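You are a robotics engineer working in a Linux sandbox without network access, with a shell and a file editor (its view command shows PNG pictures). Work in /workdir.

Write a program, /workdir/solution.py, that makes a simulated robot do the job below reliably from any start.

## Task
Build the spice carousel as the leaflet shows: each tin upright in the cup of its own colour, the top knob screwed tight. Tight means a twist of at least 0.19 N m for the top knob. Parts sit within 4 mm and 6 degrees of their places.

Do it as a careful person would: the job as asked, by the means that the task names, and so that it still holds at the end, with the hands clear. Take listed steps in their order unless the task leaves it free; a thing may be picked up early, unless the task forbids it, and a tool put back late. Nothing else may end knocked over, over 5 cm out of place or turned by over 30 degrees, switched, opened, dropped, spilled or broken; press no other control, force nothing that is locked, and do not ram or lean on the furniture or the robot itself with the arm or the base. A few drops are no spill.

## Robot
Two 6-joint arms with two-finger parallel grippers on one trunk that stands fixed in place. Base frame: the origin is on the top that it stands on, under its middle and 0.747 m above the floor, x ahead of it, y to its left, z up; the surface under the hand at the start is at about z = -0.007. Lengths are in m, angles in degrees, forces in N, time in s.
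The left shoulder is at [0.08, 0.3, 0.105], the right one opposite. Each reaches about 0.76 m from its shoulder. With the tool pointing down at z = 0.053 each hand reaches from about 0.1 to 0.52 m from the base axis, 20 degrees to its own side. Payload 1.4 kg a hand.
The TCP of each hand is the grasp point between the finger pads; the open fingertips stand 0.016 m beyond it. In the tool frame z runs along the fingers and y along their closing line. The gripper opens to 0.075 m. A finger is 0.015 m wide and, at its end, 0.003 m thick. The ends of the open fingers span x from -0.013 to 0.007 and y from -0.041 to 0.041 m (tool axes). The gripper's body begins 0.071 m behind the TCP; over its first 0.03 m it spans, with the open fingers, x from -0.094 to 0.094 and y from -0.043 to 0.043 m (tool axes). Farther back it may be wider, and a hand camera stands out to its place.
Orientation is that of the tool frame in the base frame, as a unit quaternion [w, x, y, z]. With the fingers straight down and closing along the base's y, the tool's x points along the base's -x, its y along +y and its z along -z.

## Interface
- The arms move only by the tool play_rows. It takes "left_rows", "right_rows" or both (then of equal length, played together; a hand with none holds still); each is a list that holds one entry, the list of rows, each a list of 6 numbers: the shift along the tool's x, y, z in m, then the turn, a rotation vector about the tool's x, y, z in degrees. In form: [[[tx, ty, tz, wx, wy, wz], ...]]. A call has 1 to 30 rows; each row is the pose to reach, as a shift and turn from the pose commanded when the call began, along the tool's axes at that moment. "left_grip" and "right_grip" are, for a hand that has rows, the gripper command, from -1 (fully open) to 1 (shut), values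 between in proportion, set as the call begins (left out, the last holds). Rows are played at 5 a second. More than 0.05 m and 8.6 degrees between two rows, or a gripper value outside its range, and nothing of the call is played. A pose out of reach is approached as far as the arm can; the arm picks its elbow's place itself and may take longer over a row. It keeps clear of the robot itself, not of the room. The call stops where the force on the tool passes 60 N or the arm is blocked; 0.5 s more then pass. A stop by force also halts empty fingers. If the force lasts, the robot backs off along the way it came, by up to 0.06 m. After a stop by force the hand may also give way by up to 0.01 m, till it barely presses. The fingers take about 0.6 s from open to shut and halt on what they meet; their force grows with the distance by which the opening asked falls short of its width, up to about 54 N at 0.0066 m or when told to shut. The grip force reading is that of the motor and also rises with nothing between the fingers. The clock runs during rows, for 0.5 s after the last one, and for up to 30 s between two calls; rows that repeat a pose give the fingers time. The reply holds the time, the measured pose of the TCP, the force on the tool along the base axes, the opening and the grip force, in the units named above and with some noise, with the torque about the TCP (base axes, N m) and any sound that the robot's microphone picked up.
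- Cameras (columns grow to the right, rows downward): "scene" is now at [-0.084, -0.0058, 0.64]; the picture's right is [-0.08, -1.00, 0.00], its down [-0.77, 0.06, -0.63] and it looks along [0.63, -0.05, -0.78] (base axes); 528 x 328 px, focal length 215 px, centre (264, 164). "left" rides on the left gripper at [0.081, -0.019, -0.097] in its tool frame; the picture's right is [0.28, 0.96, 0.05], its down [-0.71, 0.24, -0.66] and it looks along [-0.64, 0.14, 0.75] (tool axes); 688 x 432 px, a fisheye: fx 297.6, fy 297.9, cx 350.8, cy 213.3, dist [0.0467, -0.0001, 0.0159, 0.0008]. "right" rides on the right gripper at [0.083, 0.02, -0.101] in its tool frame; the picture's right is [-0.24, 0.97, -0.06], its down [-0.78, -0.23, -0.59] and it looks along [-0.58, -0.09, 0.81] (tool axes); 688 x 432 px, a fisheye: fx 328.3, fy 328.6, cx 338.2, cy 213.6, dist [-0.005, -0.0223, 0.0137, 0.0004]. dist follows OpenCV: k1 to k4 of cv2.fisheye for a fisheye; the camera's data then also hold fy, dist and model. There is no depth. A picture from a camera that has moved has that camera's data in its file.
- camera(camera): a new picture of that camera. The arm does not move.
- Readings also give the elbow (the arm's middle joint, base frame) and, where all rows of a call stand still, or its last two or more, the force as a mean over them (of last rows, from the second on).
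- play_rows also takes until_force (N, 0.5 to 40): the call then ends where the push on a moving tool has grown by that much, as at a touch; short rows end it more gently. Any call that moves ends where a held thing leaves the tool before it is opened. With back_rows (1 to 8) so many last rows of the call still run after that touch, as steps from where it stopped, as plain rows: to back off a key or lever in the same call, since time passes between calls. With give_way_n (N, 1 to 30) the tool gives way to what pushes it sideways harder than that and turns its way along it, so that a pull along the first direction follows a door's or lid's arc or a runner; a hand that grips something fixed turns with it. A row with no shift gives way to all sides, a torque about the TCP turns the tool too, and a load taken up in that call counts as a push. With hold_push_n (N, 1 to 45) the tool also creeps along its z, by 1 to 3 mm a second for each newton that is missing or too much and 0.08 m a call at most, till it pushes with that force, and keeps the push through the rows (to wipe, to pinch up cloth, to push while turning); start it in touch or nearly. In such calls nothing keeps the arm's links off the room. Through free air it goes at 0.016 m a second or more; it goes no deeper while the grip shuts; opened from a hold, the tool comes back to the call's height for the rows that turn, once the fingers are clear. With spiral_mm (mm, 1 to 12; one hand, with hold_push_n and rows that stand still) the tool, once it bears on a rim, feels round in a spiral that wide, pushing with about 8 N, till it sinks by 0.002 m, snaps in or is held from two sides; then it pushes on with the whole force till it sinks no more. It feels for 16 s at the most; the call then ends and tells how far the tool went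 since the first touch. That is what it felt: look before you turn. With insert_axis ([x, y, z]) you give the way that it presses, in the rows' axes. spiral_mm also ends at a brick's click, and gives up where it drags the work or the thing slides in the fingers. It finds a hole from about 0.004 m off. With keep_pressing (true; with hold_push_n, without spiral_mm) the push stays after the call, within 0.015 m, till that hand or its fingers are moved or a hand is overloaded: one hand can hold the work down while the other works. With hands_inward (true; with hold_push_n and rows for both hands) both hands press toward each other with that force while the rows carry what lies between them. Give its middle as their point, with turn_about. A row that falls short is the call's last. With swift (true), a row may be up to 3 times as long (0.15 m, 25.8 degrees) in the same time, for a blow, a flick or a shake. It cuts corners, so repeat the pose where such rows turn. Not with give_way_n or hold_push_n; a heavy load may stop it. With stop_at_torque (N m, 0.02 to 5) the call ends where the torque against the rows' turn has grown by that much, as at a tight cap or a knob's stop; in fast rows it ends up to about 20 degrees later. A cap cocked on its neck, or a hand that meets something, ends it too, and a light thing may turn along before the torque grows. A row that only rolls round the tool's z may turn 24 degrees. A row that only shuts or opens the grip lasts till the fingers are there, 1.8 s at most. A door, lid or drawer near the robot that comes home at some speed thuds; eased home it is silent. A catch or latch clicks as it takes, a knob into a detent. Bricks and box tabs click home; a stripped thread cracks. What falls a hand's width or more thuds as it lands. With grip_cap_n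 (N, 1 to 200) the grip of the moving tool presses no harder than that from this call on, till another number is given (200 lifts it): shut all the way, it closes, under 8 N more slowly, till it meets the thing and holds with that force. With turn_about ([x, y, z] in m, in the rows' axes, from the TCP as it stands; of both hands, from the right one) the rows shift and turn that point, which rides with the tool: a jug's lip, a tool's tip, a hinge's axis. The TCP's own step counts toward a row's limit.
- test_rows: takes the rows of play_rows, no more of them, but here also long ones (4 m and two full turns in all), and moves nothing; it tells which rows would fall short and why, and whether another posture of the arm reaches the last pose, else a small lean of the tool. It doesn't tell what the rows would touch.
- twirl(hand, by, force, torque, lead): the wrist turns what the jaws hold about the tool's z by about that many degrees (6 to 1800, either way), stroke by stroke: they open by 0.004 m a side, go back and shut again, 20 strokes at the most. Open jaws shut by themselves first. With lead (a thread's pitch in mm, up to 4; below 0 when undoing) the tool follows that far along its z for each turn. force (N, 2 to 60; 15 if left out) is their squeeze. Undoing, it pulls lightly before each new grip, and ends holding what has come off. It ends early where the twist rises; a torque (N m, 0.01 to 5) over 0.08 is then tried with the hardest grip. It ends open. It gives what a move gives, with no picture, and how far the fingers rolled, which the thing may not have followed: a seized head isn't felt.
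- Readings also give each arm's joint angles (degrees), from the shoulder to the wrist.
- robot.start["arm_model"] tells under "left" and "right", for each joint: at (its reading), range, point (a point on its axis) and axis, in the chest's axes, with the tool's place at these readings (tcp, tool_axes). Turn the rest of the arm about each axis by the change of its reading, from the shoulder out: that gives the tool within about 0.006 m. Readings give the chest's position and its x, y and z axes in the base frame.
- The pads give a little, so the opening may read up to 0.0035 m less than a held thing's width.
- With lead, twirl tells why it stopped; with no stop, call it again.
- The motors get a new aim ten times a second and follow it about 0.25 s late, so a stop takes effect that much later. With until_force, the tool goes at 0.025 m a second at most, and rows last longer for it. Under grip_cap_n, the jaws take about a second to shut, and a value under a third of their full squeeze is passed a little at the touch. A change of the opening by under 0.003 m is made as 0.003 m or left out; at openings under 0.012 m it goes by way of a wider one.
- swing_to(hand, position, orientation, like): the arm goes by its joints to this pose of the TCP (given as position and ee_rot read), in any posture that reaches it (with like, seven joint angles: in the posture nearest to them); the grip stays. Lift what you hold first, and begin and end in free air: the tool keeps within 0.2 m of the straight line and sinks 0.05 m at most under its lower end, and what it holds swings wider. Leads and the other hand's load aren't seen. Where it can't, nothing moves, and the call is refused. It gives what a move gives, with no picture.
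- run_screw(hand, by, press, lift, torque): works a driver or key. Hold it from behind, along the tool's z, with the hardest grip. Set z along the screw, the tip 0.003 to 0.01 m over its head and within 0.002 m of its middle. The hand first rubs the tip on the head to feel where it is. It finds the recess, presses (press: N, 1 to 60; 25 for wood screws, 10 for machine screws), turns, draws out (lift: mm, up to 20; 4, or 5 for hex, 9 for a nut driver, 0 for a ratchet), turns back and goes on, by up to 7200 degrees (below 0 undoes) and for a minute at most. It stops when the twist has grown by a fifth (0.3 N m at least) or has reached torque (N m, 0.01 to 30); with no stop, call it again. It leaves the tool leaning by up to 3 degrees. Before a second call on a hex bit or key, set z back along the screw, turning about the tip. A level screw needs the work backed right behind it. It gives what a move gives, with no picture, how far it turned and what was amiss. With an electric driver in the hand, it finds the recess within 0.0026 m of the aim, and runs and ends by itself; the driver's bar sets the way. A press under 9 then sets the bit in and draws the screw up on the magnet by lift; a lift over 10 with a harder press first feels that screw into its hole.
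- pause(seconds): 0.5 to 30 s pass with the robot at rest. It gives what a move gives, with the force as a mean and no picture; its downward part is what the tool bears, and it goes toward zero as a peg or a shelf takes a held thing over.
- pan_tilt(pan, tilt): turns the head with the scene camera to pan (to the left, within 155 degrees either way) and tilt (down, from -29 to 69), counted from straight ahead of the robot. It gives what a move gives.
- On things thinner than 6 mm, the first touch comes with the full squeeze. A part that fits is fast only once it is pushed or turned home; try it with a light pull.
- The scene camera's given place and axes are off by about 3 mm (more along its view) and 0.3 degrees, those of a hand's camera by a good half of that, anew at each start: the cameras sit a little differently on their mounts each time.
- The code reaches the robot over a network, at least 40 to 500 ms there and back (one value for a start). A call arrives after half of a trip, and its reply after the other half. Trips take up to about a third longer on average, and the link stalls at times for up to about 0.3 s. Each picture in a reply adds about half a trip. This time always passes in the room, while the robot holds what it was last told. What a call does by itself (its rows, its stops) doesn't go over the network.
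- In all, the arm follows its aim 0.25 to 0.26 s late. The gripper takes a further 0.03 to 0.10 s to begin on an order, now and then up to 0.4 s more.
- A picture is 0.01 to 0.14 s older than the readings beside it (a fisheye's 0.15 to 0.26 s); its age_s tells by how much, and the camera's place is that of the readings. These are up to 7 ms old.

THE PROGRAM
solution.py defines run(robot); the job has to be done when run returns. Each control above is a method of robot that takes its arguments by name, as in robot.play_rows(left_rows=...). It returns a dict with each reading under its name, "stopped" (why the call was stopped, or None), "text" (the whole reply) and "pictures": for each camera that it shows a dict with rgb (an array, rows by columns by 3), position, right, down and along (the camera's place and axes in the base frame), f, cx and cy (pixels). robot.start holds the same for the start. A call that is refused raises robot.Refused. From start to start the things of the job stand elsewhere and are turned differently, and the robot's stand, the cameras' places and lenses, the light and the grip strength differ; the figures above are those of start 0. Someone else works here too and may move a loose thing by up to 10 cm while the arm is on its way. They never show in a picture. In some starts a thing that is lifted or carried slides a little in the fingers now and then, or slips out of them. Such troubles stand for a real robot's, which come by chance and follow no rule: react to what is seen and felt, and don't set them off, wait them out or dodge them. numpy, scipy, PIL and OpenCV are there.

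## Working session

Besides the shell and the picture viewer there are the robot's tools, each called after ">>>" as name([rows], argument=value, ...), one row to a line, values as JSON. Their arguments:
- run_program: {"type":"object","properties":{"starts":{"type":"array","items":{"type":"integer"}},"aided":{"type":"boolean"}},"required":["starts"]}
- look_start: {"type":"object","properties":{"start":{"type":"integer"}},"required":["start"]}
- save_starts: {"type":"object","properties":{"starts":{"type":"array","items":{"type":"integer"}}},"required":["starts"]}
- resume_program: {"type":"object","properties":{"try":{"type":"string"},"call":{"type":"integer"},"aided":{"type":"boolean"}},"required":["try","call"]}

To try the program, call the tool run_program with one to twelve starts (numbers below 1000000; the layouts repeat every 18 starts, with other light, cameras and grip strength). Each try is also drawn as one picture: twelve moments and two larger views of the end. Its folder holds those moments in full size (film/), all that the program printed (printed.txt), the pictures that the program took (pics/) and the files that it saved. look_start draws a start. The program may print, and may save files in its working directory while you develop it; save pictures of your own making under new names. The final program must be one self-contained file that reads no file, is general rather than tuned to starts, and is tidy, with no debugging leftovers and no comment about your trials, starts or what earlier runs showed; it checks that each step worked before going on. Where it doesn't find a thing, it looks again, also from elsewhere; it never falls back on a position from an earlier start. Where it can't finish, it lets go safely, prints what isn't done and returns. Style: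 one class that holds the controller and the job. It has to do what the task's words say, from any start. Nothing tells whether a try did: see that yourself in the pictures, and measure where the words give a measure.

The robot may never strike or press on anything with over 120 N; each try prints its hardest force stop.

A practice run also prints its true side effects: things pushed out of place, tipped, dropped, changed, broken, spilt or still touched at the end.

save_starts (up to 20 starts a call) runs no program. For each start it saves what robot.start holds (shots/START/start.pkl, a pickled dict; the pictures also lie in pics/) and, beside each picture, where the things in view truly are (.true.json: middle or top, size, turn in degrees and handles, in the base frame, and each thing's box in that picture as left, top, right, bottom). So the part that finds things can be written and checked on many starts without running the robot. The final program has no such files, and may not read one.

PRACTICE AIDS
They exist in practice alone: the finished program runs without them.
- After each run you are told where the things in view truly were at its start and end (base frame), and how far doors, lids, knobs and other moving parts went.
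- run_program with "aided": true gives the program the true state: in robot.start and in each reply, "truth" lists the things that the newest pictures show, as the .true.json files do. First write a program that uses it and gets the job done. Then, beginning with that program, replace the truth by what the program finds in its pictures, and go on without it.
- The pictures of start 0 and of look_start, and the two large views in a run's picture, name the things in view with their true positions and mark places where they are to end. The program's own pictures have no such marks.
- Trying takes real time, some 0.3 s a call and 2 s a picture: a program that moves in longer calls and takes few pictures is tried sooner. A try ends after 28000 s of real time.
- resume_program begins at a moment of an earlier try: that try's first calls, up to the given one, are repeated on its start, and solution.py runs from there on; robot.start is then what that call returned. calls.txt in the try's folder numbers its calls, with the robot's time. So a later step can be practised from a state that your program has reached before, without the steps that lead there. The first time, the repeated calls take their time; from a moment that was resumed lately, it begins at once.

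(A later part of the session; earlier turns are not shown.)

```bash
cd /workdir && cat src/d_track.py src/e_find.py
```

```text
    # ------------------------------------------------------------ what is known of the parts

    @property
    def size(self):
        return self.state[self.SIZE]

    def known(self):
        return [part for part in self.parts.values() if part.pose is not None]

    def frame_of(self, holder):
        """The pose of the table (None), of an arm's tool or of a part."""
        if holder is None:
            return np.eye(4)
        return self.frame_of(holder.holder) @ holder.pose if holder.name in self.parts else self.tool(holder)

    def scaled(self, part):
        """Takes a part's nominal shape to where it is."""
        return self.frame_of(part) @ np.diag([self.size] * 3 + [1])

    def place_of(self, part, height=0.0):
        return (self.scaled(part) @ [0, 0, height, 1])[:3]

    def attach(self, part, holder, pose, deviations):
        """Notes that a part has this pose and from now on moves with the holder."""
        part.holder, part.pose = holder, inv(self.frame_of(holder)) @ pose
        self.cov[part.index] = self.cov[:, part.index] = 0
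        self.doubt(part, deviations)

    def doubt(self, part, deviations):
        self.cov[part.index, part.index] += np.diag(deviations ** 2)

    def influence(self, thing):
        """How the state moves a part, an arm's tool or the head, as steps in the table's axes."""
        if thing is not None and thing.name in self.parts:
            result = self.influence(thing.holder)
            result[:, thing.index] = adjoint(self.frame_of(thing))
            return result
        result = np.zeros((6, len(self.state)))
        result[2, self.LIFT] = thing is not None
        if thing is self.head:
            result[:, thing.play] = adjoint(thing.mount)
        elif thing is not None:
            links = self.links(thing, thing.angles)
            joints = np.stack([adjoint(pose)[:, 3 + axis] for pose, (_, axis) in zip(links, LINKS)], 1)
            result[:, thing.errors] = (joints[:, None] * self.error_terms(thing.angles)).reshape(6, -1)
            result[:, thing.root], result[:, thing.play] = adjoint(self.root(thing)), adjoint(links[6])
        return result

    def eye(self, camera):
        if camera is self.head:
            stand = shift([0, 0, self.state[self.LIFT]]) @ camera.mount @ nudge(self.state[camera.play])
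        else:
            stand = self.tool(camera) @ camera.mount
        return stand @ nudge(self.state[camera.lens])

    def relative_influence(self, view, part):
        """How the state moves a part (or the table) against a camera, and changes its size."""
        result = self.influence(part) - self.influence(view.camera)
        result[:, view.camera.lens] = -adjoint(view.pose)
        return np.vstack([result, np.eye(1, len(self.state), self.SIZE)])

    def arm_balls(self, arm, links, opening):
        """Balls that fill the upper arm, the forearm with the wrist, and the hand."""
        wrist = np.array([(0.035, 0, 0, 0.04), (0.074, 0, 0.02, 0.045)])
        return [np.concatenate([moved(pose, balls[:, :3]), 0 * pose[..., None, 3, 3:] + balls[:, 3:]], -1)
                for pose, balls in ((links[1], UPPER_ARM), (links[2], FOREARM), (links[3], wrist),
                                    (links[6], hand_balls(opening, arm.mount[:3, 3])))]

    def robot_balls(self, without=None):
        return np.vstack([MAST] + [balls for arm in self.arms if arm is not without
                                   for balls in self.arm_balls(arm, self.links(arm, arm.angles), arm.opening)])

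    # ------------------------------------------------------------ measuring in pictures

    def picture(self, camera):
        picture = self.robot.camera(camera=camera.name)["pictures"][camera.name]
        if camera is self.head:
            camera.mount, kept = camera_pose(picture), 0
        else:
            camera.angles = joint_angles(inv(camera.shoulder) @ camera_pose(picture) @ inv(camera.mount))
            kept = 0.85 * np.exp(-norm(camera.angles - camera.looked) / (50 * DEG))
            camera.looked = camera.angles
        self.state[camera.play] *= kept
        self.cov[camera.play] *= kept
        self.cov[:, camera.play] *= kept
        self.cov[camera.play, camera.play] += (1 - kept ** 2) * np.diag(self.PLAY ** 2)
        rgb = picture["rgb"].astype(np.float32)
        rows, columns = np.indices(rgb.shape[:2])
        frame = np.hypot(columns - picture["cx"], rows - picture["cy"]) < (1.0 if "dist" in picture else 9) * picture["f"]
        view = SimpleNamespace(camera=camera, picture=picture, rgb=rgb, grain=grain_of(rgb), pose=self.eye(camera),
                               frame=ndimage.binary_erosion(frame, iterations=4).astype(np.float32), match={},
                               missing=[], balls=self.robot_balls())
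        table = grid(np.arange(0.1, 0.52, 0.015), np.arange(-0.34, 0.54, 0.015), [0])
        table = pixels(view, table[self.in_sight(view, table, None)])
        view.ground = np.median(sample(rgb, table) if len(table) > 30 else rgb[frame] / 2, axis=0)
        return view

    def in_sight(self, view, points, part):
        """Which of a part's points neither the picture's border, the robot nor another part hides."""
        seen = sample(view.frame, pixels(view, points)) > 0.5
        if not seen.any():
            return seen
        eye = view.pose[:3, 3]
        ray, balls = points - eye, view.balls[:, :3] - eye
        length = norm(ray, axis=1)[:, None]
        along = ray / length @ balls.T
        seen &= ~((along > 0) & (along < length) & ((balls ** 2).sum(1) - along ** 2 < view.balls[:, 3] ** 2)).any(1)
        for other in self.known():
            if other is not part:
                local = moved(inv(self.scaled(other)), np.vstack([eye, points]))
                seen &= ~behind(local[0], local[1:], SHAPES[other.kind].core, 0.3 * MM)
        return seen

    def edges_of(self, view, part, change=np.eye(4)):
        """The edge points of a part that show after a change of its pose, their tangents, and their share."""
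        pose = self.scaled(part)
        points, tangents = outline(SHAPES[part.kind], (inv(change @ pose) @ view.pose)[:3, 3])
        points = moved(pose, points)
        seen = self.in_sight(view, points, part) & (sample(view.frame, pixels(view, moved(change, points))) > 0.5)
        return points[seen], tangents[seen] @ pose[:3, :3].T, seen.mean()

    @staticmethod
    def slopes(view, points, origin):
        """How the pixels of these points move with a step (6) and with the size about the origin (1)."""
        slope = np.stack([pixels(view, points + 1e-5 * axis) - pixels(view, points) for axis in np.eye(3)], -1) / 1e-5
        return np.concatenate([slope, np.cross(points[:, None], slope), slope @ (points - origin)[..., None]], -1)

    def align(self, view, points, tangents, cov):
        """Searches the likely steps for the one that lays these edges best on the picture's."""
        every = len(points) // 160 + 1
        points, tangents = points[::every], tangents[::every]
        about = shift(points.mean(0))
        values, vectors = np.linalg.eigh(cov[:6, :6])
        root = vectors * np.sqrt(np.maximum(values, 0))
        at, normals = pixels_and_normals(view, points, tangents)
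        effect = (normals[..., None] * self.slopes(view, points, points)[..., :6]).sum(1) @ root
        _, reach, ways = np.linalg.svd(effect / np.sqrt(len(points)), full_matrices=False)
        if reach[0] < 0.6:
            return np.eye(4)
        root = adjoint(inv(about)) @ root @ ways.T
        random = np.random.default_rng(0)
        best, blur = np.zeros((1, 6)), np.clip(reach[0] / 3, 1, 3.5)
        count = int(np.clip(60 * np.prod(np.maximum(reach / blur, 1)), 150, 2500))
        for width, blur in ((1e3, blur), (1.5 * blur, blur), (blur, (blur + 1) / 2), (1.2, 1), (0.6, 0.7)):
            noise = random.normal(size=(count, 6)) * np.minimum(width / (reach + 1e-9), 1.5 if width > 100 else 0.4)
            tries = np.vstack([best, best[np.arange(count) % len(best)] + noise])
            poses = about @ nudge(tries @ root.T) @ inv(about)
            score = agreement(cv2.GaussianBlur(view.grain, (0, 0), blur), *pixels_and_normals(
                view, moved(poses, points), tangents @ poses[:, :3, :3].transpose(0, 2, 1)))
            order = np.argsort(0.004 * (tries ** 2).sum(1) - score.mean(1) * np.sqrt(blur))
            best, count = tries[order[:6]], 150
        return poses[order[0]]

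    def fit(self, view, part, common):
        """Fits a part's outline. Gives the match and linear equations for the state, or None if hidden."""
        points, tangents, share = self.edges_of(view, part)
        if share < 0.15 or len(points) < 24:
            return None
        influence = self.relative_influence(view, part)
        cov = influence @ self.cov @ influence.T
        if common is None:
            pose = self.align(view, points, tangents, cov)
        else:
            pose = self.align(view, moved(common, points), tangents, np.diag(spread(2, 1, 0, 0) ** 2)) @ common
        points, tangents, share = self.edges_of(view, part, pose)
        if len(points) < 20:
            return None
        origin = self.place_of(part)
        about = adjoint(shift(origin))
        step = np.r_[about @ step_of(shift(-origin) @ pose @ shift(origin)), 0]
        for reach, tolerance in ((3, 1.2), (2, 0.8), (2, 0.5), (1.5, 0.5)):
            pose = shift(origin) @ nudge(inv(about) @ step[:6])
            now = moved(pose, (points - origin) * (1 + step[6] / self.size))
            at, normals = pixels_and_normals(view, now, tangents @ pose[:3, :3].T)
            offset, trust = nearest_edges(view, at, normals, reach)
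            slope = (normals[..., None] * self.slopes(view, now, pose[:3, 3])).sum(1)
            crowd = min(np.median(norm(np.diff(at, axis=0), axis=1)) / 5, 1)
            weight = np.sqrt(trust * crowd) / (1 + (offset / tolerance / 2) ** 2) / self.EDGE_NOISE
            rows, wanted = slope * weight[:, None], (offset + slope @ step) * weight
            step = np.linalg.solve(4 * cov @ rows.T @ rows + np.eye(7), 4 * cov @ rows.T @ wanted)
        basis, rows = np.linalg.qr(rows)
        blur = 0.15 * norm(view.pose[:3, 3] - origin) / view.picture["f"] + 0.05 * MM
        bias = np.r_[[blur] * 3, [blur / SHAPES[part.kind].radius] * 4]
        bias = np.c_[rows[:, :6] @ about, rows[:, 6]] * bias
        return SimpleNamespace(part=part, match=agreement(view.grain, at, normals).mean(), rows=rows @ influence,
                               wanted=basis.T @ wanted, share=share, noise=np.eye(7) + bias @ bias.T)

    def update(self, fits):
        """The Kalman update. Leaves out the fits that contradict the rest, and gives their parts."""
        odd = []
        while fits:
            rows = np.vstack([fit.rows for fit in fits])
            weight = inv(rows @ self.cov @ rows.T + block_diag(*[fit.noise for fit in fits]))
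            pull = weight @ np.concatenate([fit.wanted for fit in fits])
            blocks = [slice(7 * k, 7 * k + 7) for k in range(len(fits))]
            surprise = [pull[block] @ np.linalg.solve(weight[block, block], pull[block]) for block in blocks]
            if max(surprise) < self.SURPRISE:
                gain = self.cov @ rows.T
                self.state += gain @ pull
                self.cov -= gain @ weight @ gain.T
                self.cov = (self.cov + self.cov.T) / 2
                break
            odd.append(fits.pop(int(np.argmax(surprise))).part)
        for part in self.parts.values():
            if part.pose is not None:
                part.pose = part.pose @ nudge(self.state[part.index])
            self.state[part.index] = 0
        return odd

    def measure(self, view, parts, together=False):
        """Updates the state from these parts in a picture, and notes in the view how well they matched.

        With together, they are first searched for as one rigid group. Tells whether most were seen.
        """
        common = None
        if together:
            points, tangents, _ = zip(*[self.edges_of(view, part) for part in parts])
            if sum(map(len, points)) < 60:
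                return False
            influence = self.relative_influence(view, parts[0])
            common = self.align(view, np.vstack(points), np.vstack(tangents), influence @ self.cov @ influence.T)
        fits = [fit for fit in (self.fit(view, part, common) for part in parts) if fit]
        good = [fit for fit in fits if fit.match > self.MATCH]
        most = len(good) > 0.6 * len(fits)
        if most or not together:
            view.match.update({fit.part.name: fit.match for fit in fits})
            view.match.update({part.name: 0 for part in self.update(good)})
            view.missing = [fit.part for fit in fits if fit.share > 0.5 and not self.seen(view, fit.part)]
            view.pose, view.balls = self.eye(view.camera), self.robot_balls()
        return most

    def seen(self, view, part):
        return view.match.get(part.name, 0) > self.MATCH

    # ------------------------------------------------------------ finding the parts

    def off_table(self, view):
        """1 where a picture does not have the table's green, which shadows only deepen."""
        colour, ground = tint(cv2.GaussianBlur(view.rgb, (0, 0), 0.8), GROUND), tint(view.ground, GROUND)
        return ((colour[..., 0] > 0.42 * ground[0]) | (abs(colour[..., 1] - ground[1]) > 0.11)).astype(np.float32)

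    def unexplained(self, view):
        """1 where a picture shows neither the robot nor a known part."""
        mask = view.frame.copy()
        dome = np.vstack([ring(12), ring(12)[:, [0, 2, 1]], ring(12)[:, [2, 0, 1]]])
        bodies = [ball[:3] + dome * ball[3] for ball in view.balls]
        bodies += [np.vstack([ring(20) * radius + [x, y, z] for z in (foot, top)])
                   for x, y, radius, foot, top in self.obstacles()]
        for points in bodies:
            if moved(inv(view.pose), points)[:, 2].min() > 0.02:
                cv2.fillConvexPoly(mask, cv2.convexHull(pixels(view, points).round().astype(np.int32)), 0)
        return mask

    def map_table(self, view):
        """Notes where the table is, and where the leaflet or the table's far edge begins."""
        xs, ys = self.MAP
        at = pixels(view, grid(xs, ys, [0])).reshape(len(xs), len(ys), 2)
        self.votes += sample(self.unexplained(view) * (1 - 2 * self.off_table(view)), at)
        beyond = ndimage.median_filter(self.votes - 0.1 * (xs[:, None] > 0.6), 5) < 0
        self.table = ~ndimage.maximum_filter(ndimage.minimum_filter(beyond, (25, 19), mode="nearest"), (25, 19))
        ahead = self.table[xs > 0.35]
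        self.front = np.where(ahead[0] & ~ahead[-1], np.maximum(xs[xs > 0.35][ahead.argmin(0)], 0.5), 9)

    def on_table(self, points, margin=0):
        cells = [np.interp(points[:, k], axis, np.arange(len(axis))).round().astype(int)
                 for k, axis in enumerate(self.MAP)]
        return ndimage.minimum_filter(self.table, 2 * margin + 1)[cells[0], cells[1]]

    def sightings(self, view, kind, free, size):
        """The places where a picture's edges look most like this kind of part standing on the table."""
        shape, eye = ROUND_SHAPES[kind], view.pose[:3, 3]
        top = shape.core[shape.core[:, 2].argmax(), 4]
        face = (ring(12) * 0.68 * shape.radius + [0, 0, top]) * size
        step = 0.003 if shape.radius < 0.05 else 0.004
        places = grid(*[np.arange(axis[0], axis[-1], step) for axis in self.MAP], [0])
        places = places[self.on_table(places)]
        unlike = free * (self.off_table(view) - 0.5)
        places = places[sample(unlike, pixels(view, places[:, None] + face[::2])).sum(1) > 0.9]
        grain = cv2.GaussianBlur(view.grain, (0, 0), 0.5 if view.camera is self.head else 1.5)
        points, tangents = outline(shape, np.array([0.4, 0, 0.5]))
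        every = len(points) // 60 + 1 | 1
        poses = shift(places) @ turn(2, np.arctan2(*(eye - places)[:, 1::-1].T))
        at, normals = pixels_and_normals(view, moved(poses, points[::every] * size),
                                         tangents[::every] @ poses[:, :3, :3].transpose(0, 2, 1))
        shown = sample(free, at)
        match = (agreement(grain, at, normals) * shown).mean(1) / (0.7 * shown.mean(1) + 0.3)
        found = []
        while len(found) < 16 and len(match) and match.max() > 0.25:
            best = match.argmax()
            at = pixels(view, places[best] + face)
            found.append(SimpleNamespace(
                kind=kind, pose=poses[best], size=size, match=match[best],
                colour=np.median(sample(view.rgb, at)[sample(free, at) >= np.median(sample(free, at))], 0),
                spot=eye + (places[best] + [0, 0, 0.7 * top] - eye) * eye[2] / (eye[2] - 0.7 * top)))
            match[norm(places - places[best], axis=1) < 0.025] = 0
        return found

    def find(self, view):
        """Looks in a picture for the parts whose place is not known, the large ones first."""
        for kinds in (["base"], ["large turntable"], ["small turntable"], ["tin", "ball race", "spacer", "knob", "collar"]):
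            wanted = [part for part in self.parts.values() if part.pose is None and part.kind in kinds]
            if not wanted:
                continue
            free = self.unexplained(view)
            sizes = (0.94, 0.98, 1.02, 1.06) if self.cov[self.SIZE, self.SIZE] > 0.03 ** 2 else [self.size]
            things = []
            for sighting in sorted((sighting for kind in kinds if any(part.kind == kind for part in wanted)
                                    for size in sizes for sighting in self.sightings(view, kind, free, size)),
                                   key=lambda sighting: -sighting.match):
                sighting.worth = [sighting.match - 0.012 * colour_misfit(view, sighting.colour, part.name) ** 2
                                  * (part.name not in CUPS) - (part.kind != sighting.kind) for part in wanted]
                same = [thing for thing in things if norm(thing[0].spot - sighting.spot) < 0.03]
                same[0].append(sighting) if same else things.append([sighting])
            worth = np.array([np.max([sighting.worth for sighting in thing], 0) for thing in things])
            worth = np.maximum(worth.reshape(-1, len(wanted)) - self.FOUND, 0)
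            for row, column in zip(*linear_sum_assignment(-worth)):
                if worth[row, column] > 0:
                    part, best = wanted[column], max(things[row], key=lambda sighting: sighting.worth[column])
                    self.state[self.SIZE] = best.size
                    self.attach(part, None, best.pose, spread(3, 0, 0, 20 * (part.name in CUPS)))
            wanted = [part for part in wanted if part.pose is not None]
            self.measure(view, wanted)
            for part in wanted:
                if not self.seen(view, part) or part.name in CUPS and not self.name_cups(view, part):
                    part.pose = None

    def name_cups(self, view, turntable):
        """A turntable's outline repeats with each cup: settles its turn by the colours. Tells if that is sure."""
        places = cup_places(turntable.name)
        turns = turn(2, np.arange(len(places)) * 2 * np.pi / len(places))
        misfit = np.zeros(len(places))
        for k, (name, place) in enumerate(places.items()):
            tin = self.parts[name]
            height = SHAPES["tin"].height / MM if tin.holder is turntable else CUP_HEIGHT
            points = moved(self.scaled(turntable), (place + ring(12) * 15 + [0, 0, height + 1]) * MM)
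            points = points[self.in_sight(view, points, None)]
            if len(points) > 5:
                colour = np.median(sample(view.rgb, pixels(view, points)), 0)
                misfit += np.roll([min(colour_misfit(view, colour, other), 9) for other in places], -k)
        best, second = np.argsort(misfit)[:2]
        sure = misfit[second] - misfit[best] > 4
        if sure and best:
            self.attach(turntable, turntable.holder, self.frame_of(turntable) @ inv(turns[best]), spread(2, 0, 0, 2))
        return sure

    def load_of(self, holder):
        """The known parts that a hand or a part carries."""
        return [part for direct in self.known() if direct.holder is holder for part in [direct] + self.load_of(direct)]

    def refit(self, view, part, deviations):
        """Searches for a part and its load in a wider range. If they are not there, nothing changes."""
        cov = self.cov.copy()
        self.doubt(part, deviations)
        found = self.measure(view, [part] + self.load_of(part), together=True)
        if not found:
            self.cov = cov
        return found

    def glance(self):
        """Takes a scene picture, and follows what has been moved. Tells whether all is as it was."""
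        view = self.picture(self.head)
        before = {part.name: self.place_of(part) for part in self.known() if part.holder is None}
        carousel = [self.base] + self.load_of(self.base)
        self.measure(view, self.known())
        missing = view.missing
        for part in missing:
            if part.holder is None and not self.load_of(part):
                if not self.refit(view, part, spread(4, 0, 0, 5 * (part.name in CUPS))) and self.vacated(view, part):
                    part.pose = None
        if len(carousel) > 1 and sum(part.done for part in missing) > sum(self.seen(view, part) for part in carousel):
            self.refit(view, self.base, spread(50, 0, 0, 0))
        if len(self.known()) < len(self.parts):
            self.map_table(view)
            self.find(view)
        return all(self.parts[name].pose is not None and norm(self.place_of(self.parts[name]) - place) < 0.008
                   for name, place in before.items())

    def vacated(self, view, part):
        """Whether a picture shows bare table where some of a part should be."""
        shape = ROUND_SHAPES[part.kind]
        face = moved(self.scaled(part), ring(16) * 0.7 * shape.radius + [0, 0, shape.core[0, 4]])
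        face = face[self.in_sight(view, face, part)]
        return sample(self.off_table(view), pixels(view, face)).sum() < len(face) - 3

    def look(self, arm):
        """Takes a picture with a hand's camera and measures all that it shows."""
        view = self.picture(arm)
        for name in CUPS:
            self.doubt(self.parts[name], spread(0.1, 0, 0.2, 0.7) * self.parts[name].done)
        if arm.aligned:
            self.measure(view, self.known())
        elif sum(self.edges_of(view, part)[2] > 0.6 for part in self.known()) > 3:
            arm.aligned = self.measure(view, self.known(), together=True)
        return view
```

```bash
cd /workdir && cat src/f_plan.py src/h_job.py src/x_debug.py
```

```text
    # ------------------------------------------------------------ planning

    def obstacles(self, without=None):
        """Upright cylinders (x, y, radius, foot, top) around the stand and the parts that are not held."""
        solids = [(x, y, radius, 0, top) for x, y, radius, top in STAND]
        for part in self.load_of(None):
            pose = self.scaled(part)
            for x, y, radius, foot, top in SHAPES[part.kind].hull if part is not without else ():
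                ends = moved(pose, np.array([(x, y, foot), (x, y, top)]))
                lean = radius * norm(pose[:2, 2])
                solids.append((*ends.mean(0)[:2], np.hypot(radius * self.size, norm(ends[0, :2] - ends[1, :2]) / 2),
                               ends[:, 2].min() - lean, ends[:, 2].max() + lean))
        return np.array(solids)

    def gap_to_leaflet(self, balls):
        """How far these balls are from the leaflet, which leans back, or from the table's far edge."""
        front = np.interp(balls[..., 1], self.MAP[1], ndimage.minimum_filter1d(self.front, 9))
        return (front + 0.45 * balls[..., 2] - balls[..., 0]) * 0.9 - balls[..., 3]

    def room(self, arm, aims, opening, solids, load=()):
        """For each aim, the least gap between the arm with its load and all else, and the joints' leeway."""
        angles = self.readings_for(arm, aims)
        leeway, gaps = self.leeway(arm, angles), np.full(len(aims), -1.0)
        reached = leeway > 0
        if not reached.any():
            return gaps, leeway
        links = self.links(arm, angles[reached])
        upper, fore, wrist, hand = self.arm_balls(arm, links, opening)
        for part in load:
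            shell = moved(links[6] @ part.pose, SHAPES[part.kind].shell * self.size)
            hand = np.concatenate([hand, np.insert(shell, 3, 0, axis=-1)], 1)
        balls = np.concatenate([hand, wrist, fore, upper[:, 3:]], 1)
        out = np.hypot(balls[..., :1] - solids[:, 0], balls[..., 1:2] - solids[:, 1]) - solids[:, 2]
        up = np.maximum(balls[..., 2:3] - solids[:, 4], solids[:, 3] - balls[..., 2:3])
        gap = np.where((out > 0) & (up > 0), np.hypot(out, up), np.maximum(out, up)) - balls[..., 3:]
        straddled = norm(aims[reached, None, :2] - solids[:, :2], axis=-1) < 0.01
        gap[:, FINGER_BALLS] += straddled[:, None]
        floor = balls[..., 2] - balls[..., 3]
        floor[:, FINGER_BALLS] += 0.015
        gap = np.min([gap.min(2), floor + 0.003, self.gap_to_leaflet(balls)], 0).min(1)
        for others in (upper, MAST[None, :10]):
            apart = norm(hand[:, :, None, :3] - others[:, None, :, :3], axis=-1)
            gap = np.minimum(gap, (apart - hand[..., 3:] - others[:, None, :, 3]).min((1, 2)))
        gaps[reached] = gap
        return gaps, leeway

    def ease(self, arm, aims, heights, opening, solids):
        """How well a hand can go up and down over each aim: 1 is with ease, below ENOUGH not at all."""
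        gaps, leeway = self.room(arm, raised(aims, np.array(heights)[:, None]).reshape(-1, 6), opening, solids)
        ease = np.minimum(np.minimum(gaps / 0.016, leeway / (12 * DEG)), 1).reshape(len(heights), -1).min(0)
        polar = self.to_polar(arm, aims)
        return ease * (1 - 0.05 * polar[:, 3] ** 2 - 0.8 * np.maximum(polar[:, 1] - 0.4, 0))

    def best_aim(self, arm, part, grip, point, heights, solids=None):
        """The aim with which a hand best holds a part upright on a point, and its ease."""
        aims = holding(grip, point, self.YAWS)
        solids = self.obstacles(part) if solids is None else solids
        ease = self.ease(arm, aims, heights, self.width_of(part) + self.SLACK, solids)
        return aims[ease.argmax()], ease.max()

    def route(self, arm, aim):
        """Closely spaced aims that lead a hand to this one, clear of everything. A load is carried low."""
        solids, load = self.obstacles(), self.load_of(arm)
        ends = np.array([arm.aim, aim])
        end_gaps, end_leeway = self.room(arm, ends, arm.opening, solids, load)
        heights = (0.08, 0.13, 0.16, 0.2, 0.24, 0.28) if load else (0.28, 0.25, 0.22, 0.18, 0.14)
        random = np.random.default_rng(0)
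        for attempt in range(700):
            corners = np.linspace(*self.to_polar(arm, ends), 3)[[0, 0, 1, 2, 2]]
            vias = corners[1:4]
            vias[:, 2] = max(*vias[:, 2], heights[attempt % len(heights)])
            scatter = min(attempt // len(heights) / 25, 1) * np.array([0.2, 0.06, 0.02, 0.5, 0.25, 0])
            vias += random.normal(size=(3, 6)) * scatter
            yaw = np.interp(vias[:, 2], (0.14, 0.21, 0.3), (110, 55, 35)) * DEG
            vias[:, 3] = np.clip(vias[:, 3], -yaw, yaw)
            vias[:, 1] = np.clip(vias[:, 1], 0.15, 0.52)
            pitch = np.interp(vias[:, 2], (0.1, 0.14, 0.21, 0.33), (-50, 0, 22, 50)) * DEG
            vias[:, 4] = np.maximum(vias[:, 4], pitch + 2.5 * np.maximum(vias[:, 1] - 0.4, 0))
            path = np.stack([np.interp(np.arange(-2, 51) / 12, range(5), column) for column in corners.T], 1)
            path = self.from_polar(arm, ndimage.uniform_filter1d(path, 5, axis=0, mode="nearest"))
            if self.leeway(arm, self.readings_for(arm, path)).min() < min(3 * DEG, 0.9 * end_leeway.min()):
                continue
            away = norm(path[:, None, :3] - ends[:, :3], axis=-1)
            wanted = np.minimum((np.maximum(end_gaps, -0.03) + 0.2 * away - 0.002).min(1), 0.022 - attempt * 1.5e-5)
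            if (self.room(arm, path, arm.opening, solids, load)[0] > wanted).all():
                return path[1:]
        raise RuntimeError("there is no free way for the %s hand" % arm.name)

    def travel(self, arm, aim):
        """Brings a hand to an aim with the other one parked, and looks round before it comes down."""
        self.park(self.right if arm is self.left else self.left)
        path = self.route(arm, aim)
        arm.parked, arm.trim = False, np.zeros(6)
        self.follow(arm, path[:38], 0.8 if self.load_of(arm) else 1)
        self.check_hold(arm)
        if not self.glance():
            raise RuntimeError("something has been moved")
        self.follow(arm, path[38:], 0.8)

    def park(self, arm):
        if not arm.parked:
            arm.trim = np.zeros(6)
            self.follow(arm, self.route(arm, self.polar_aim(arm, 128, 0.47, 0.24, 0, 45)))
            arm.parked = True

    def viewpoint(self, arm, point, distance, side):
        """An aim from which a hand's camera sees a point over the fingers, as near this side as can be, or None."""
        bearing = np.arctan2(*(point - arm.shoulder[:3, 3])[1::-1])
        yaw, pitch, share = grid(np.arange(-90, 91, 15), np.arange(-20, 61, 10), (1, 0.85, 0.7, 0.55)).T
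        aims = np.c_[np.zeros((len(yaw), 3)), bearing + yaw * DEG, pitch * DEG, 0 * yaw]
        sight = np.outer(share * distance, [0, -0.28, 1])
        aims[:, :3] = point - moved(tool_pose(aims) @ arm.mount, sight[:, None])[:, 0]
        gaps, leeway = self.room(arm, aims, FULL_OPENING, self.obstacles())
        free = (gaps > 0.035) & (leeway > 6 * DEG)
        return aims[free][(abs(yaw - side) - 70 * share + 0.1 * abs(pitch - 30))[free].argmin()] if free.any() else None

    def free_spots(self, part):
        """Places on the table where a part can be set down, the best first."""
        spots = grid(*[axis[::2] for axis in self.MAP], [0])
        spots = spots[self.on_table(spots, 7) & (spots[:, 0] > 0.1)]
        radius = SHAPES[part.kind].radius * self.size
        solids = np.vstack([self.obstacles(part), self.carousel()])
        gap = (norm(spots[:, None, :2] - solids[:, :2], axis=-1) - solids[:, 2]).min(1)
        gap = np.minimum(gap, self.gap_to_leaflet(np.insert(spots, 3, 0, axis=1))) - radius
        worth = np.minimum(gap, 0.06) - 0.03 * norm(spots - self.place_of(part), axis=1)
        return spots[np.argsort(-worth)][gap[np.argsort(-worth)] > 0.018]

    def carousel(self):
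        """The cylinder that the large turntable fills with its tins."""
        return np.r_[self.place_of(self.base)[:2], self.size * np.array([SHAPES["large turntable"].radius, 0, 0.093])]

    # ------------------------------------------------------------ the job

    def all_found(self):
        return len(self.known()) == len(self.parts)

    def inspect(self, arm, point, distance, sides):
        """Looks at a point with a hand's camera from these sides (degrees)."""
        for side in sides:
            aim = self.viewpoint(arm, point, distance, side)
            if aim is not None:
                self.travel(arm, aim)
                view = self.look(arm)
                if arm.aligned:
                    self.find(view)

    def survey(self):
        """Finds all parts with the head's camera, matches the hands' cameras to it, and searches with those."""
        for arm in self.arms:
            self.park(arm)
        for pan in (3, 38, -35):
            self.read(self.robot.pan_tilt(pan=pan, tilt=58))
            self.glance()
        self.read(self.robot.pan_tilt(pan=6, tilt=56))
        if len(self.known()) < 4:
            raise RuntimeError("the parts can't be found")
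        for arm in self.arms[::-1]:
            if not arm.aligned:
                foot = arm.shoulder[:3, 3] * [1, 1, 0]
                way = np.mean([self.place_of(part) for part in self.known()], 0) - foot
                for bearing, side in ((0, 0), (-20, 25), (25, -25)):
                    self.inspect(arm, foot + turn(2, bearing * DEG)[:3, :3] @ way * 0.36 / norm(way), 0.33, [side])
        points = grid((0.05, 0.22, 0.45), np.arange(-0.54, 0.7, 0.2), [0])
        hidden = grid(*self.MAP, [0])[self.votes.ravel() == 0]
        for point in sorted(points, key=lambda point: -(norm(hidden - point, axis=1) < 0.1).sum()):
            if not self.all_found():
                self.inspect(self.left if point[1] > 0 else self.right, point, 0.3, [0])

    def due(self):
        return next((self.parts[name] for name in ORDER if not self.parts[name].done), None)

    def arms_for(self, part):
        if part.name != "knob":
            return self.arms
        return [max(self.arms, key=lambda arm: np.ptp(self.strokes(arm, 38 * DEG)) + 0.01 * arm.side)]

    def in_the_way(self):
        """A part that stands so near the post that the large turntable would touch it or shut it in."""
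        carousel = self.carousel()
        for part in self.known():
            if part.holder is None and part.name in ORDER[2:]:
                gap = norm(self.place_of(part)[:2] - carousel[:2]) - carousel[2] - SHAPES[part.kind].radius * self.size
                if gap < 0.009 or gap < 0.04 and not self.plan_pick(
                        part, self.arms, GRIPS["tin"][3], solids=np.vstack([self.obstacles(part), carousel])):
                    return part
        return None

    def fetch(self, part):
        """Picks a part up, if it can with a grip that also suits its seat."""
        plan = self.due() is part and self.plan_pick(part, self.arms_for(part), GRIPS[part.kind][3], onward=True)
        if plan and part.name in STACK and norm(plan[0].post_seen_at - self.place_of(self.base)) > 0.008:
            self.inspect(plan[0], self.place_of(self.base, 0.11), 0.25, (-50, 50))
            plan[0].post_seen_at = self.place_of(self.base)
            return
        plan = plan or self.plan_pick(part, self.arms, GRIPS["tin"][3] + (-15, -30, 54))
        if not plan:
            raise RuntimeError("no hand can reach the %s" % part.name)
        self.pick(plan[0], part, plan[1])

    def deliver(self, arm, part):
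        grip = aim_of(inv(part.pose))
        if self.due() is part and abs(grip[4] / DEG - np.array(GRIPS[part.kind][3])).min() < 12:
            aim, ease = self.seat_aim(arm, part, grip)
            if ease > 0.6 * self.ENOUGH:
                return self.insert(arm, part, aim)
        self.set_down(arm, part)

    def step(self):
        """Does the next thing that is needed."""
        for arm in self.arms:
            for part in self.load_of(arm):
                return self.deliver(arm, part)
        if not (self.all_found() and self.left.aligned and self.right.aligned):
            self.survey()
            if not self.all_found():
                raise RuntimeError("not all parts can be found")
        else:
            self.fetch(self.due().name == "large turntable" and self.in_the_way() or self.due())

    def rise(self):
        for arm in self.arms:
            self.take_over(arm)
            self.slide(arm, self.polar_aim(arm, 0, 0.4, 0.3, 0, 48), 1)

    def build(self):
        self.rise()
        steps = dict.fromkeys(ORDER, 0)
        while self.due() and steps[self.due().name] < 14:
            steps[self.due().name] += 1
            try:
                self.step()
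            except (RuntimeError, self.robot.Refused) as trouble:
                print("Trying again:", trouble)
        for arm in self.arms:
            self.park(arm)
        left = [name for name in ORDER if not self.parts[name].done]
        print("Not done: " + ", ".join(left) if left else "The carousel is built.")


def run(robot):
    CarouselBuilder(robot).build()

import pickle,sys,time,traceback,os
np.set_printoptions(suppress=True,linewidth=250,precision=3)
def short(n): return {'carousel base':'base','spacer column':'spacer','brass collar':'collar','top knob':'knob'}.get(n,n.replace(' tin',''))
class Rec:
    def __init__(s,r): s.r=r; s.start=r.start; s.Refused=r.Refused; s.log=[('start',{},s.strip(r.start))]; s.T={}; s.t=0
    def strip(s,r): return {**r,'pictures':{k:{a:b for a,b in v.items() if a!='rgb'} for k,v in r.get('pictures',{}).items()}}
    def __getattr__(s,n):
        def f(**k):
            r=getattr(s.r,n)(**k); s.log.append((n,k,s.strip(r))); s.t=r.get('time',s.t)
            if r.get('truth') is not None: s.T={short(t['name']):t for t in r['truth']}
            if r.get('heard'): print('!! HEARD',r['heard'])
            if r.get('stopped'): print('!! STOP',r['stopped'])
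            return r
        return f
def mm(v,d=1): return '('+' '.join('%.*f'%(d,x*1000) for x in np.ravel(v))+')'
def fa(a): return mm(a[:3],0)+mm(a[3:]/DEG/1000,0)
def say(s,*a): print('%4d %4.0f'%(len(s.robot.log)-1,s.robot.t),*a,flush=True)
def terr(s,p):
    t=s.robot.T.get(p.name)
    if t is None or p.pose is None: return ''
    e=s.place_of(p,SHAPES[p.kind].height/2)-[0,0,s.state[1]]-t['centre']
    return 'E'+mm(e)+'t%s'%t['tilt']
def trel(s,p):
    T=s.robot.T; h=s.seat_of(p).holder
    if p.name not in T or h.name not in T: return ''
    c=np.array(T[h.name]['centre'])
    if p.kind=='tin': c=c+turn(2,(T[h.name]['yaw']+(30 if h.name[0]=='l' else 45))*DEG)[:3,:3]@cup_places(h.name)[p.name]*MM*s.size
    return 'TRUE'+mm((T[p.name]['centre']-c)[:2])+'t%s'%T[p.name]['tilt']
def hook(name,pre=None,post=None):
    if not hasattr(CarouselBuilder,name): return
    f=getattr(CarouselBuilder,name)
    def g(s,*a,**k):
        try: pre and pre(s,*a,**k)
        except Exception as e: print('hook',name,repr(e))
        r=f(s,*a,**k)
        try: post and post(s,r,*a,**k)
        except Exception as e: print('hook',name,repr(e))
        return r
    setattr(CarouselBuilder,name,g)
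def save(s):
    if SAVE: pickle.dump({k:v for k,v in s.__dict__.items() if k not in('robot','reply')},open('st%04d.pkl'%(len(s.robot.log)-1),'wb'))
    say(s,'STEP',s.due().name,'size %.3f'%s.size,'cpu %.0f'%time.process_time())
    if s.due().name==UNTIL: raise KeyboardInterrupt
def inhand(s,p): return fa(aim_of(inv(p.pose@turn(2,aim_of(inv(p.pose))[3]))))
def m_(s,r,v,parts,together=False):
    if together: say(s,'  together',v.camera.name,parts[0].name,r,'%.2f'%v.match.get(parts[0].name,-1))
    elif any(m<=s.MATCH for m in v.match.values()) and VERB: say(s,'  low',v.camera.name,{k:round(float(m),2) for k,m in v.match.items() if m<=s.MATCH},'of',len(v.match))
def pic(s,v,c): G['v']=v
G={}
hook('step',save); hook('measure',None,m_); hook('picture',None,pic)
hook('pick',lambda s,a,p,aim:say(s,' pick',a.name,p.name,fa(aim)),lambda s,r,a,p,aim:say(s,'  held w',mm(a.opening-s.width_of(p)),'lag',mm(s.lag(a))))
hook('insert',lambda s,a,p,aim:say(s,' insert',a.name,p.name,fa(aim)))
hook('set_down',lambda s,a,p,*x:say(s,' set_down',a.name,p.name))
hook('inspect',lambda s,a,p,*d:say(s,' inspect',a.name,mm(p,0)),lambda s,r,a,p,*d:say(s,'  base',terr(s,s.base),'size %.3f'%s.size))
hook('spot',None,lambda s,r,a,p,*d:say(s,'  spot',p.name[:6],'%.2f'%G['v'].match.get(p.name,-1),'#%d'%sum(l[0]=='camera' for l in s.robot.log),terr(s,p),inhand(s,p) if p.holder is a else 'off'+mm(s.place_of(p)-s.seat_of(p).point)+'%.1f'%(norm(s.frame_of(p)[:2,2])/DEG) if p.holder else ''))
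hook('creep',lambda s,*a:G.update(n=len(s.robot.log)),lambda s,r,a,*x:[say(s,'  creep',len(s.robot.log)-G['n'],'lag',mm(s.lag(a)),trel(s,p)) for p in s.load_of(a)])
hook('height_over_seat',None,lambda s,r,p:p.holder.name in('left','right') and say(s,'   h',mm(r),'depth',mm(s.seat_of(p).depth-r),'lag',mm(s.lag(p.holder)),'F',s.reply[p.holder.name+'_ft_force']))
hook('wiggle',lambda s,*a:say(s,'   wiggle'))
hook('lean_back',None,lambda s,r,a,p:say(s,'  lean',fa(a.aim),mm(r)))
hook('twist',None,lambda s,r,a:print(r,end=' '))
hook('glance',None,lambda s,r:r or say(s,'  glance: moved; unknown',[n for n,p in s.parts.items() if p.pose is None]))
def run(robot):
  R=Rec(robot); o=sys.stdout; sys.stdout=open('out.txt','w'); t=time.time()
  try:
    if RESUME:
        s=CarouselBuilder.__new__(CarouselBuilder); s.__dict__.update(pickle.load(open(RESUME,'rb'))); s.robot=R; s.reply=R.start
        CarouselBuilder.rise=lambda s:None
    else: s=CarouselBuilder(R)
    s.build()
  except KeyboardInterrupt: pass
  except BaseException: traceback.print_exc(file=sys.stdout)
  finally:
    print('END real %.0f sim %.0f cpu %.0f'%(time.time()-t,R.t,time.process_time())); pickle.dump(R.log,open('log.pkl','wb')); sys.stdout.close(); sys.stdout=o
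```

```bash
cd /workdir && cat src/g_hand.py
```

```text
    # ------------------------------------------------------------ taking and placing

    def width_of(self, part):
        return GRIPS[part.kind][1] * MM * self.size

    def seat_of(self, part):
        """What carries a part in the carousel, where its foot belongs, and how far over that it enters."""
        if part.kind == "tin":
            holder = next(self.parts[name] for name in CUPS if part.name in CUPS[name][0])
            place, depth = cup_places(holder.name)[part.name] * MM, CUP_HEIGHT * MM
        else:
            height = STACK_FOOT + sum(SHAPES[name].height for name in STACK[:STACK.index(part.name)])
            holder, place, depth = self.base, (0, 0, height), SHAPES["base"].height - height
        return SimpleNamespace(holder=holder, point=(self.scaled(holder) @ [*place, 1])[:3], depth=depth * self.size)

    def seat_aim(self, arm, part, grip):
        seat = self.seat_of(part)
        heights = np.linspace(max(seat.depth - 0.05, 0), max(seat.depth + 0.025, 0.04), 3)
        return self.best_aim(arm, part, grip, seat.point, heights)

    def plan_pick(self, part, arms, pitches, point=None, onward=False, solids=None):
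        """The best hand and aim to take a part, or None. With onward, the grip must also suit its seat."""
        best, best_worth = None, 0
        point = self.place_of(part) if point is None else point
        for arm in arms:
            for rank, pitch in enumerate(pitches):
                grip = np.array([0, 0, GRIPS[part.kind][0] * MM, 0, pitch * DEG, 0])
                aim, ease = self.best_aim(arm, part, grip, point, (0, 0.03, self.HOVER), solids)
                if onward and ease > self.ENOUGH:
                    ease = min(ease, self.seat_aim(arm, part, grip)[1])
                worth = ease - 0.03 * rank - 0.05 * arm.parked
                if ease > self.ENOUGH and worth > best_worth:
                    best, best_worth = (arm, aim), worth
        return best

    def spot(self, arm, part, deviations):
        """Looks with a hand's camera. Tells whether a part is there, give or take these deviations."""
        view = self.look(arm)
        return self.seen(view, part) or self.refit(view, part, deviations)

    def check_hold(self, arm):
        for part in self.load_of(arm):
            if arm.opening < self.width_of(part) - 0.012:
                part.pose = part.holder = None
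                raise RuntimeError("the %s is not in the hand" % part.name)

    def pick(self, arm, part, aim):
        height, _, force, _ = GRIPS[part.kind]
        self.set_jaws(arm, self.width_of(part) + self.SLACK)
        self.travel(arm, raised(aim, self.HOVER))
        for heights, within in (((0.035,), 5 * MM), ((0.014, 0), 1.2 * MM)):
            if not self.spot(arm, part, spread(8, 0, 0, 4)):
                part.pose = None
                raise RuntimeError("the %s is not where it was" % part.name)
            self.creep(arm, np.r_[self.place_of(part) + [0, 0, height * MM], aim[3:]], heights, within)
        pose = self.frame_of(part)
        self.set_jaws(arm, 0, force)
        self.attach(part, arm, pose, spread(1.5, 1, 1, 1))
        self.slide(arm, raised(arm.aim, self.HOVER), 0.4)
        self.check_hold(arm)

    def watch(self, arm, part):
        """Measures how a part now lies in the hand, and all else in sight."""
        self.check_hold(arm)
        self.doubt(part, spread(1, 1, 1.5, 0.5))
        if not self.spot(arm, part, spread(5, 6, 10, 2)):
            raise RuntimeError("the %s can't be seen in the hand" % part.name)

    def aim_for(self, arm, part, point):
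        """The aim, at the present yaw, that sets the held part upright on a point."""
        return holding(aim_of(inv(part.pose)), point, arm.aim[3])

    def height_over_seat(self, part):
        return self.place_of(part)[2] - self.seat_of(part).point[2]

    def enter(self, arm, part):
        """Starts the held part into its cup or onto the post. Where it stops short, tries round about."""
        offsets = np.vstack([np.zeros((2, 3)), ring(6)[[0, 3, 1, 4, 2, 5]] * 1.6 * MM, ring(10) * 3.2 * MM])
        for attempt, offset in enumerate(offsets):
            self.watch(arm, part)
            seat = self.seat_of(part)
            mouth = seat.point + [0, 0, seat.depth] + turn(2, arm.aim[3])[:3, :3] @ offset
            self.creep(arm, self.aim_for(arm, part, mouth), (0.016, 0.009, 0.004)[min(attempt, 1):], 0.6 * MM)
            self.slide(arm, raised(arm.aim, -0.013), 0.12)
            if self.height_over_seat(part) < seat.depth - (2.5 if part.name == "knob" else 4.5) * MM:
                return
            self.slide(arm, raised(arm.aim, 0.026), 0.3)
        raise RuntimeError("the %s does not go in" % part.name)

    def wiggle(self, arm, width):
        circle = ring(16)[np.r_[:16, 0], :2] * np.sin(np.linspace(0, np.pi, 17))[:, None] ** 0.3
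        swing = np.c_[circle * width, np.zeros((17, 2)), circle * width / MM * DEG]
        self.follow(arm, arm.aim + np.vstack([swing, -swing]), 0.15)

    def lower(self, arm, part, height):
        """Lowers the held part to this height over its seat, and eases it past where it catches."""
        for stuck in range(4):
            aim = self.aim_for(arm, part, self.seat_of(part).point + [0, 0, height - 0.002])
            self.slide(arm, np.r_[arm.aim[:2], aim[2], arm.aim[3:]], 0.25)
            if self.height_over_seat(part) < height + 0.003:
                return True
            self.wiggle(arm, (2 + stuck) * MM)
        return False

    def lean_back(self, arm, part):
        """Leans the hand round a part on the post so that it can pass the post's top. Gives how low it can go."""
        heights = np.r_[np.arange(self.height_over_seat(part), 0, -0.008), 0]
        aims = np.vstack([arm.aim] + [np.r_[arm.aim[:3], arm.aim[3] + yaw * DEG, pitch * DEG, arm.aim[5]]
                                      for yaw in range(-90, 91, 10) for pitch in (50, 54, 58)])
        gaps, leeway = self.room(arm, raised(aims, heights[:, None] - heights[0]).reshape(-1, 6),
                                 self.width_of(part) + self.SLACK, self.obstacles(part))
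        free = np.cumprod(((gaps > 0.005) & (leeway > 2 * DEG)).reshape(len(heights), -1), 0).sum(0)
        best = np.argmax(free + 1.5 * (np.arange(len(aims)) == 0) - 2 * norm(aims - arm.aim, axis=1))
        if best:
            pose, before = self.frame_of(part), self.tool(arm) @ PAD
            self.set_jaws(arm, 0, 12)
            self.slide(arm, aims[best] + [0, 0, 0, 0, 2 * DEG, 0], 0.5)
            self.slide(arm, aims[best], 0.5)
            self.set_jaws(arm, 0, GRIPS[part.kind][2])
            pose = shift([0, 0, (self.tool(arm) @ PAD - before)[2, 3]]) @ pose @ turn(2, aims[best, 3] - aims[0, 3])
            self.attach(part, arm, pose, spread(1, 1, 1, 2))
        return heights[max(free[best] - 1, 0)]

    def let_go(self, arm, part, holder, point):
        """Opens, draws back a little and looks. Tells whether the part stands upright on the point."""
        spin = np.arctan2(*self.frame_of(part)[1::-1, 0])
        self.set_jaws(arm, self.width_of(part) + 0.01)
        self.attach(part, holder, shift(point) @ turn(2, spin), spread(2, 0, 0, 3))
        if holder:
            self.doubt(part, spread(0, 2, 2, 0))
            self.doubt(self.base, spread(0.5, 0, 0, 0))
        self.slide(arm, raised(arm.aim, 0.032), 0.3)
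        return self.spot(arm, part, spread(4, 8, 6, 8) if holder else spread(6, 0, 0, 8))

    def insert(self, arm, part, aim):
        """Brings the held part to its seat and checks that it sits there."""
        depth = self.seat_of(part).depth
        self.travel(arm, raised(aim, depth + 0.025))
        self.enter(arm, part)
        if part.name == "knob":
            return self.screw(arm, part)
        lowest = 0
        if all(self.lower(arm, part, max(depth - step, 0)) for step in (0.026, 0.05)[:1 + (depth > 0.026)]):
            if depth > 0.05:
                lowest = self.lean_back(arm, part)
                for height in np.linspace(depth - 0.05, lowest, 5)[1:]:
                    if not self.lower(arm, part, height):
                        break
        seat = self.seat_of(part)
        seen = self.let_go(arm, part, seat.holder, seat.point)
        self.slide(arm, raised(arm.aim, max(seat.point[2] + seat.depth + 0.032 - arm.aim[2], 0.008)), 0.6)
        if not seen:
            raise RuntimeError("the %s can't be seen in its place" % part.name)
        self.confirm(part)

    def confirm(self, part):
        """Marks a part as done if it was measured in its seat."""
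        seat, pose = self.seat_of(part), self.frame_of(part)
        if norm(pose[:3, 3] - seat.point) > 3.8 * MM or norm(pose[:2, 2]) > 5 * DEG:
            raise RuntimeError("the %s does not sit right" % part.name)
        part.done = True

    def set_down(self, arm, part):
        """Sets the held part on a free spot, if possible one from which it can go straight to its seat."""
        grip, tried, choice = aim_of(inv(part.pose)), [], None
        for spot in self.free_spots(part):
            if len(tried) < 80 and norm(spot - arm.shoulder[:3, 3]) < 0.62 and all(
                    norm(spot - other) > 0.035 for other in tried):
                tried.append(spot)
                aim, ease = self.best_aim(arm, part, grip, spot, (0, 0.03, self.HOVER))
                if ease > self.ENOUGH:
                    choice = choice or (spot, aim)
                    if self.plan_pick(part, self.arms_for(part), GRIPS[part.kind][3], spot, onward=self.due() is part):
                        choice = spot, aim
                        break
        if choice is None:
            raise RuntimeError("there is no place to set the %s down" % part.name)
        spot, aim = choice
        self.travel(arm, raised(aim, self.HOVER))
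        self.watch(arm, part)
        self.creep(arm, self.aim_for(arm, part, spot), (0.03, 0.006), 3 * MM)
        self.slide(arm, raised(arm.aim, -0.009), 0.15)
        if not self.let_go(arm, part, None, spot):
            part.pose = None
        self.slide(arm, raised(arm.aim, 0.04))

    # ------------------------------------------------------------ the knob

    def strokes(self, arm, pitch):
        """The least and the greatest yaw between which a hand can turn the knob."""
        knob = self.parts["knob"]
        point = self.seat_of(knob).point
        yaws = np.arctan2(*(point - arm.shoulder[:3, 3])[1::-1]) + np.arange(-65, 66, 5) * DEG
        aims = holding(np.array([0, 0, GRIPS["knob"][0] * MM, 0, pitch, 0]), point, yaws)
        runs, _ = ndimage.label(self.ease(arm, aims, (0, 0.018), self.width_of(knob) + self.SLACK,
                                          self.obstacles(knob)) > self.ENOUGH)
        if not runs.any():
            return 0, 0
        return yaws[runs == np.bincount(runs)[1:].argmax() + 1][[0, -1]]

    def twist(self, arm):
        return self.reply[arm.name + "_torque"][2]

    def tighten(self, arm, last, idle):
        """Turns on by small steps until the knob is tight, runs free or the stroke ends. Gives the twist."""
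        self.set_jaws(arm, 0, 45)
        twists = [0.0]
        while wrap(arm.aim[3] - last) > 0 and min(twists[-2:]) < self.TIGHT and twists[-1] < 1.35 * self.TIGHT:
            self.slide(arm, arm.aim - [0, 0, 0, (0.6 if twists[-1] > 0.25 else 1.4) * DEG, 0, 0])
            twists.append(self.twist(arm) - idle)
            if len(twists) > 14 and np.mean(twists[-5:]) < 0.09:
                return 0
        return max(min(twists[-2:]), twists[-1] / 1.35)

    def screw(self, arm, knob):
        """Screws the held knob down stroke by stroke, and tightens it."""
        pitch = np.clip(arm.aim[4], 32 * DEG, 46 * DEG)
        last, first = self.strokes(arm, pitch)
        twist = 0
        for _ in range(60):
            idle = self.twist(arm)
            end = np.r_[arm.aim[:2], arm.aim[2] - 0.002, last, arm.aim[4:]]
            if twist > 0.09 or not self.slide(arm, end, 1, stop_at_torque=0.12):
                twist = self.tighten(arm, last, idle) if wrap(arm.aim[3] - last) > 5 * DEG else 0.1
            self.set_jaws(arm, self.width_of(knob) + 0.011)
            if knob.holder is arm:
                self.attach(knob, self.base, shift(self.seat_of(knob).point + [0, 0, self.height_over_seat(knob)]),
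                            spread(1, 1, 2, 0))
            if twist < self.TIGHT:
                self.slide(arm, np.r_[self.place_of(knob, GRIPS["knob"][0] * MM), first, pitch, 0], 1)
            self.doubt(knob, spread(0.2, 0.7, 0.5, 0))
            self.doubt(self.base, spread(0.3, 0, 0, 0.5))
            if not self.spot(arm, knob, spread(3, 4, 5, 0)):
                knob.pose = knob.holder = None
                raise RuntimeError("the knob is not on the post")
            if twist >= self.TIGHT:
                self.slide(arm, raised(np.r_[arm.aim[:3], (first + last) / 2, 46 * DEG, 0], 0.035))
                return self.confirm(knob)
            self.creep(arm, np.r_[self.place_of(knob, GRIPS["knob"][0] * MM), first, pitch, 0], [0], 1.2 * MM)
            self.set_jaws(arm, 0, 18)
        raise RuntimeError("the knob does not get tight")
```

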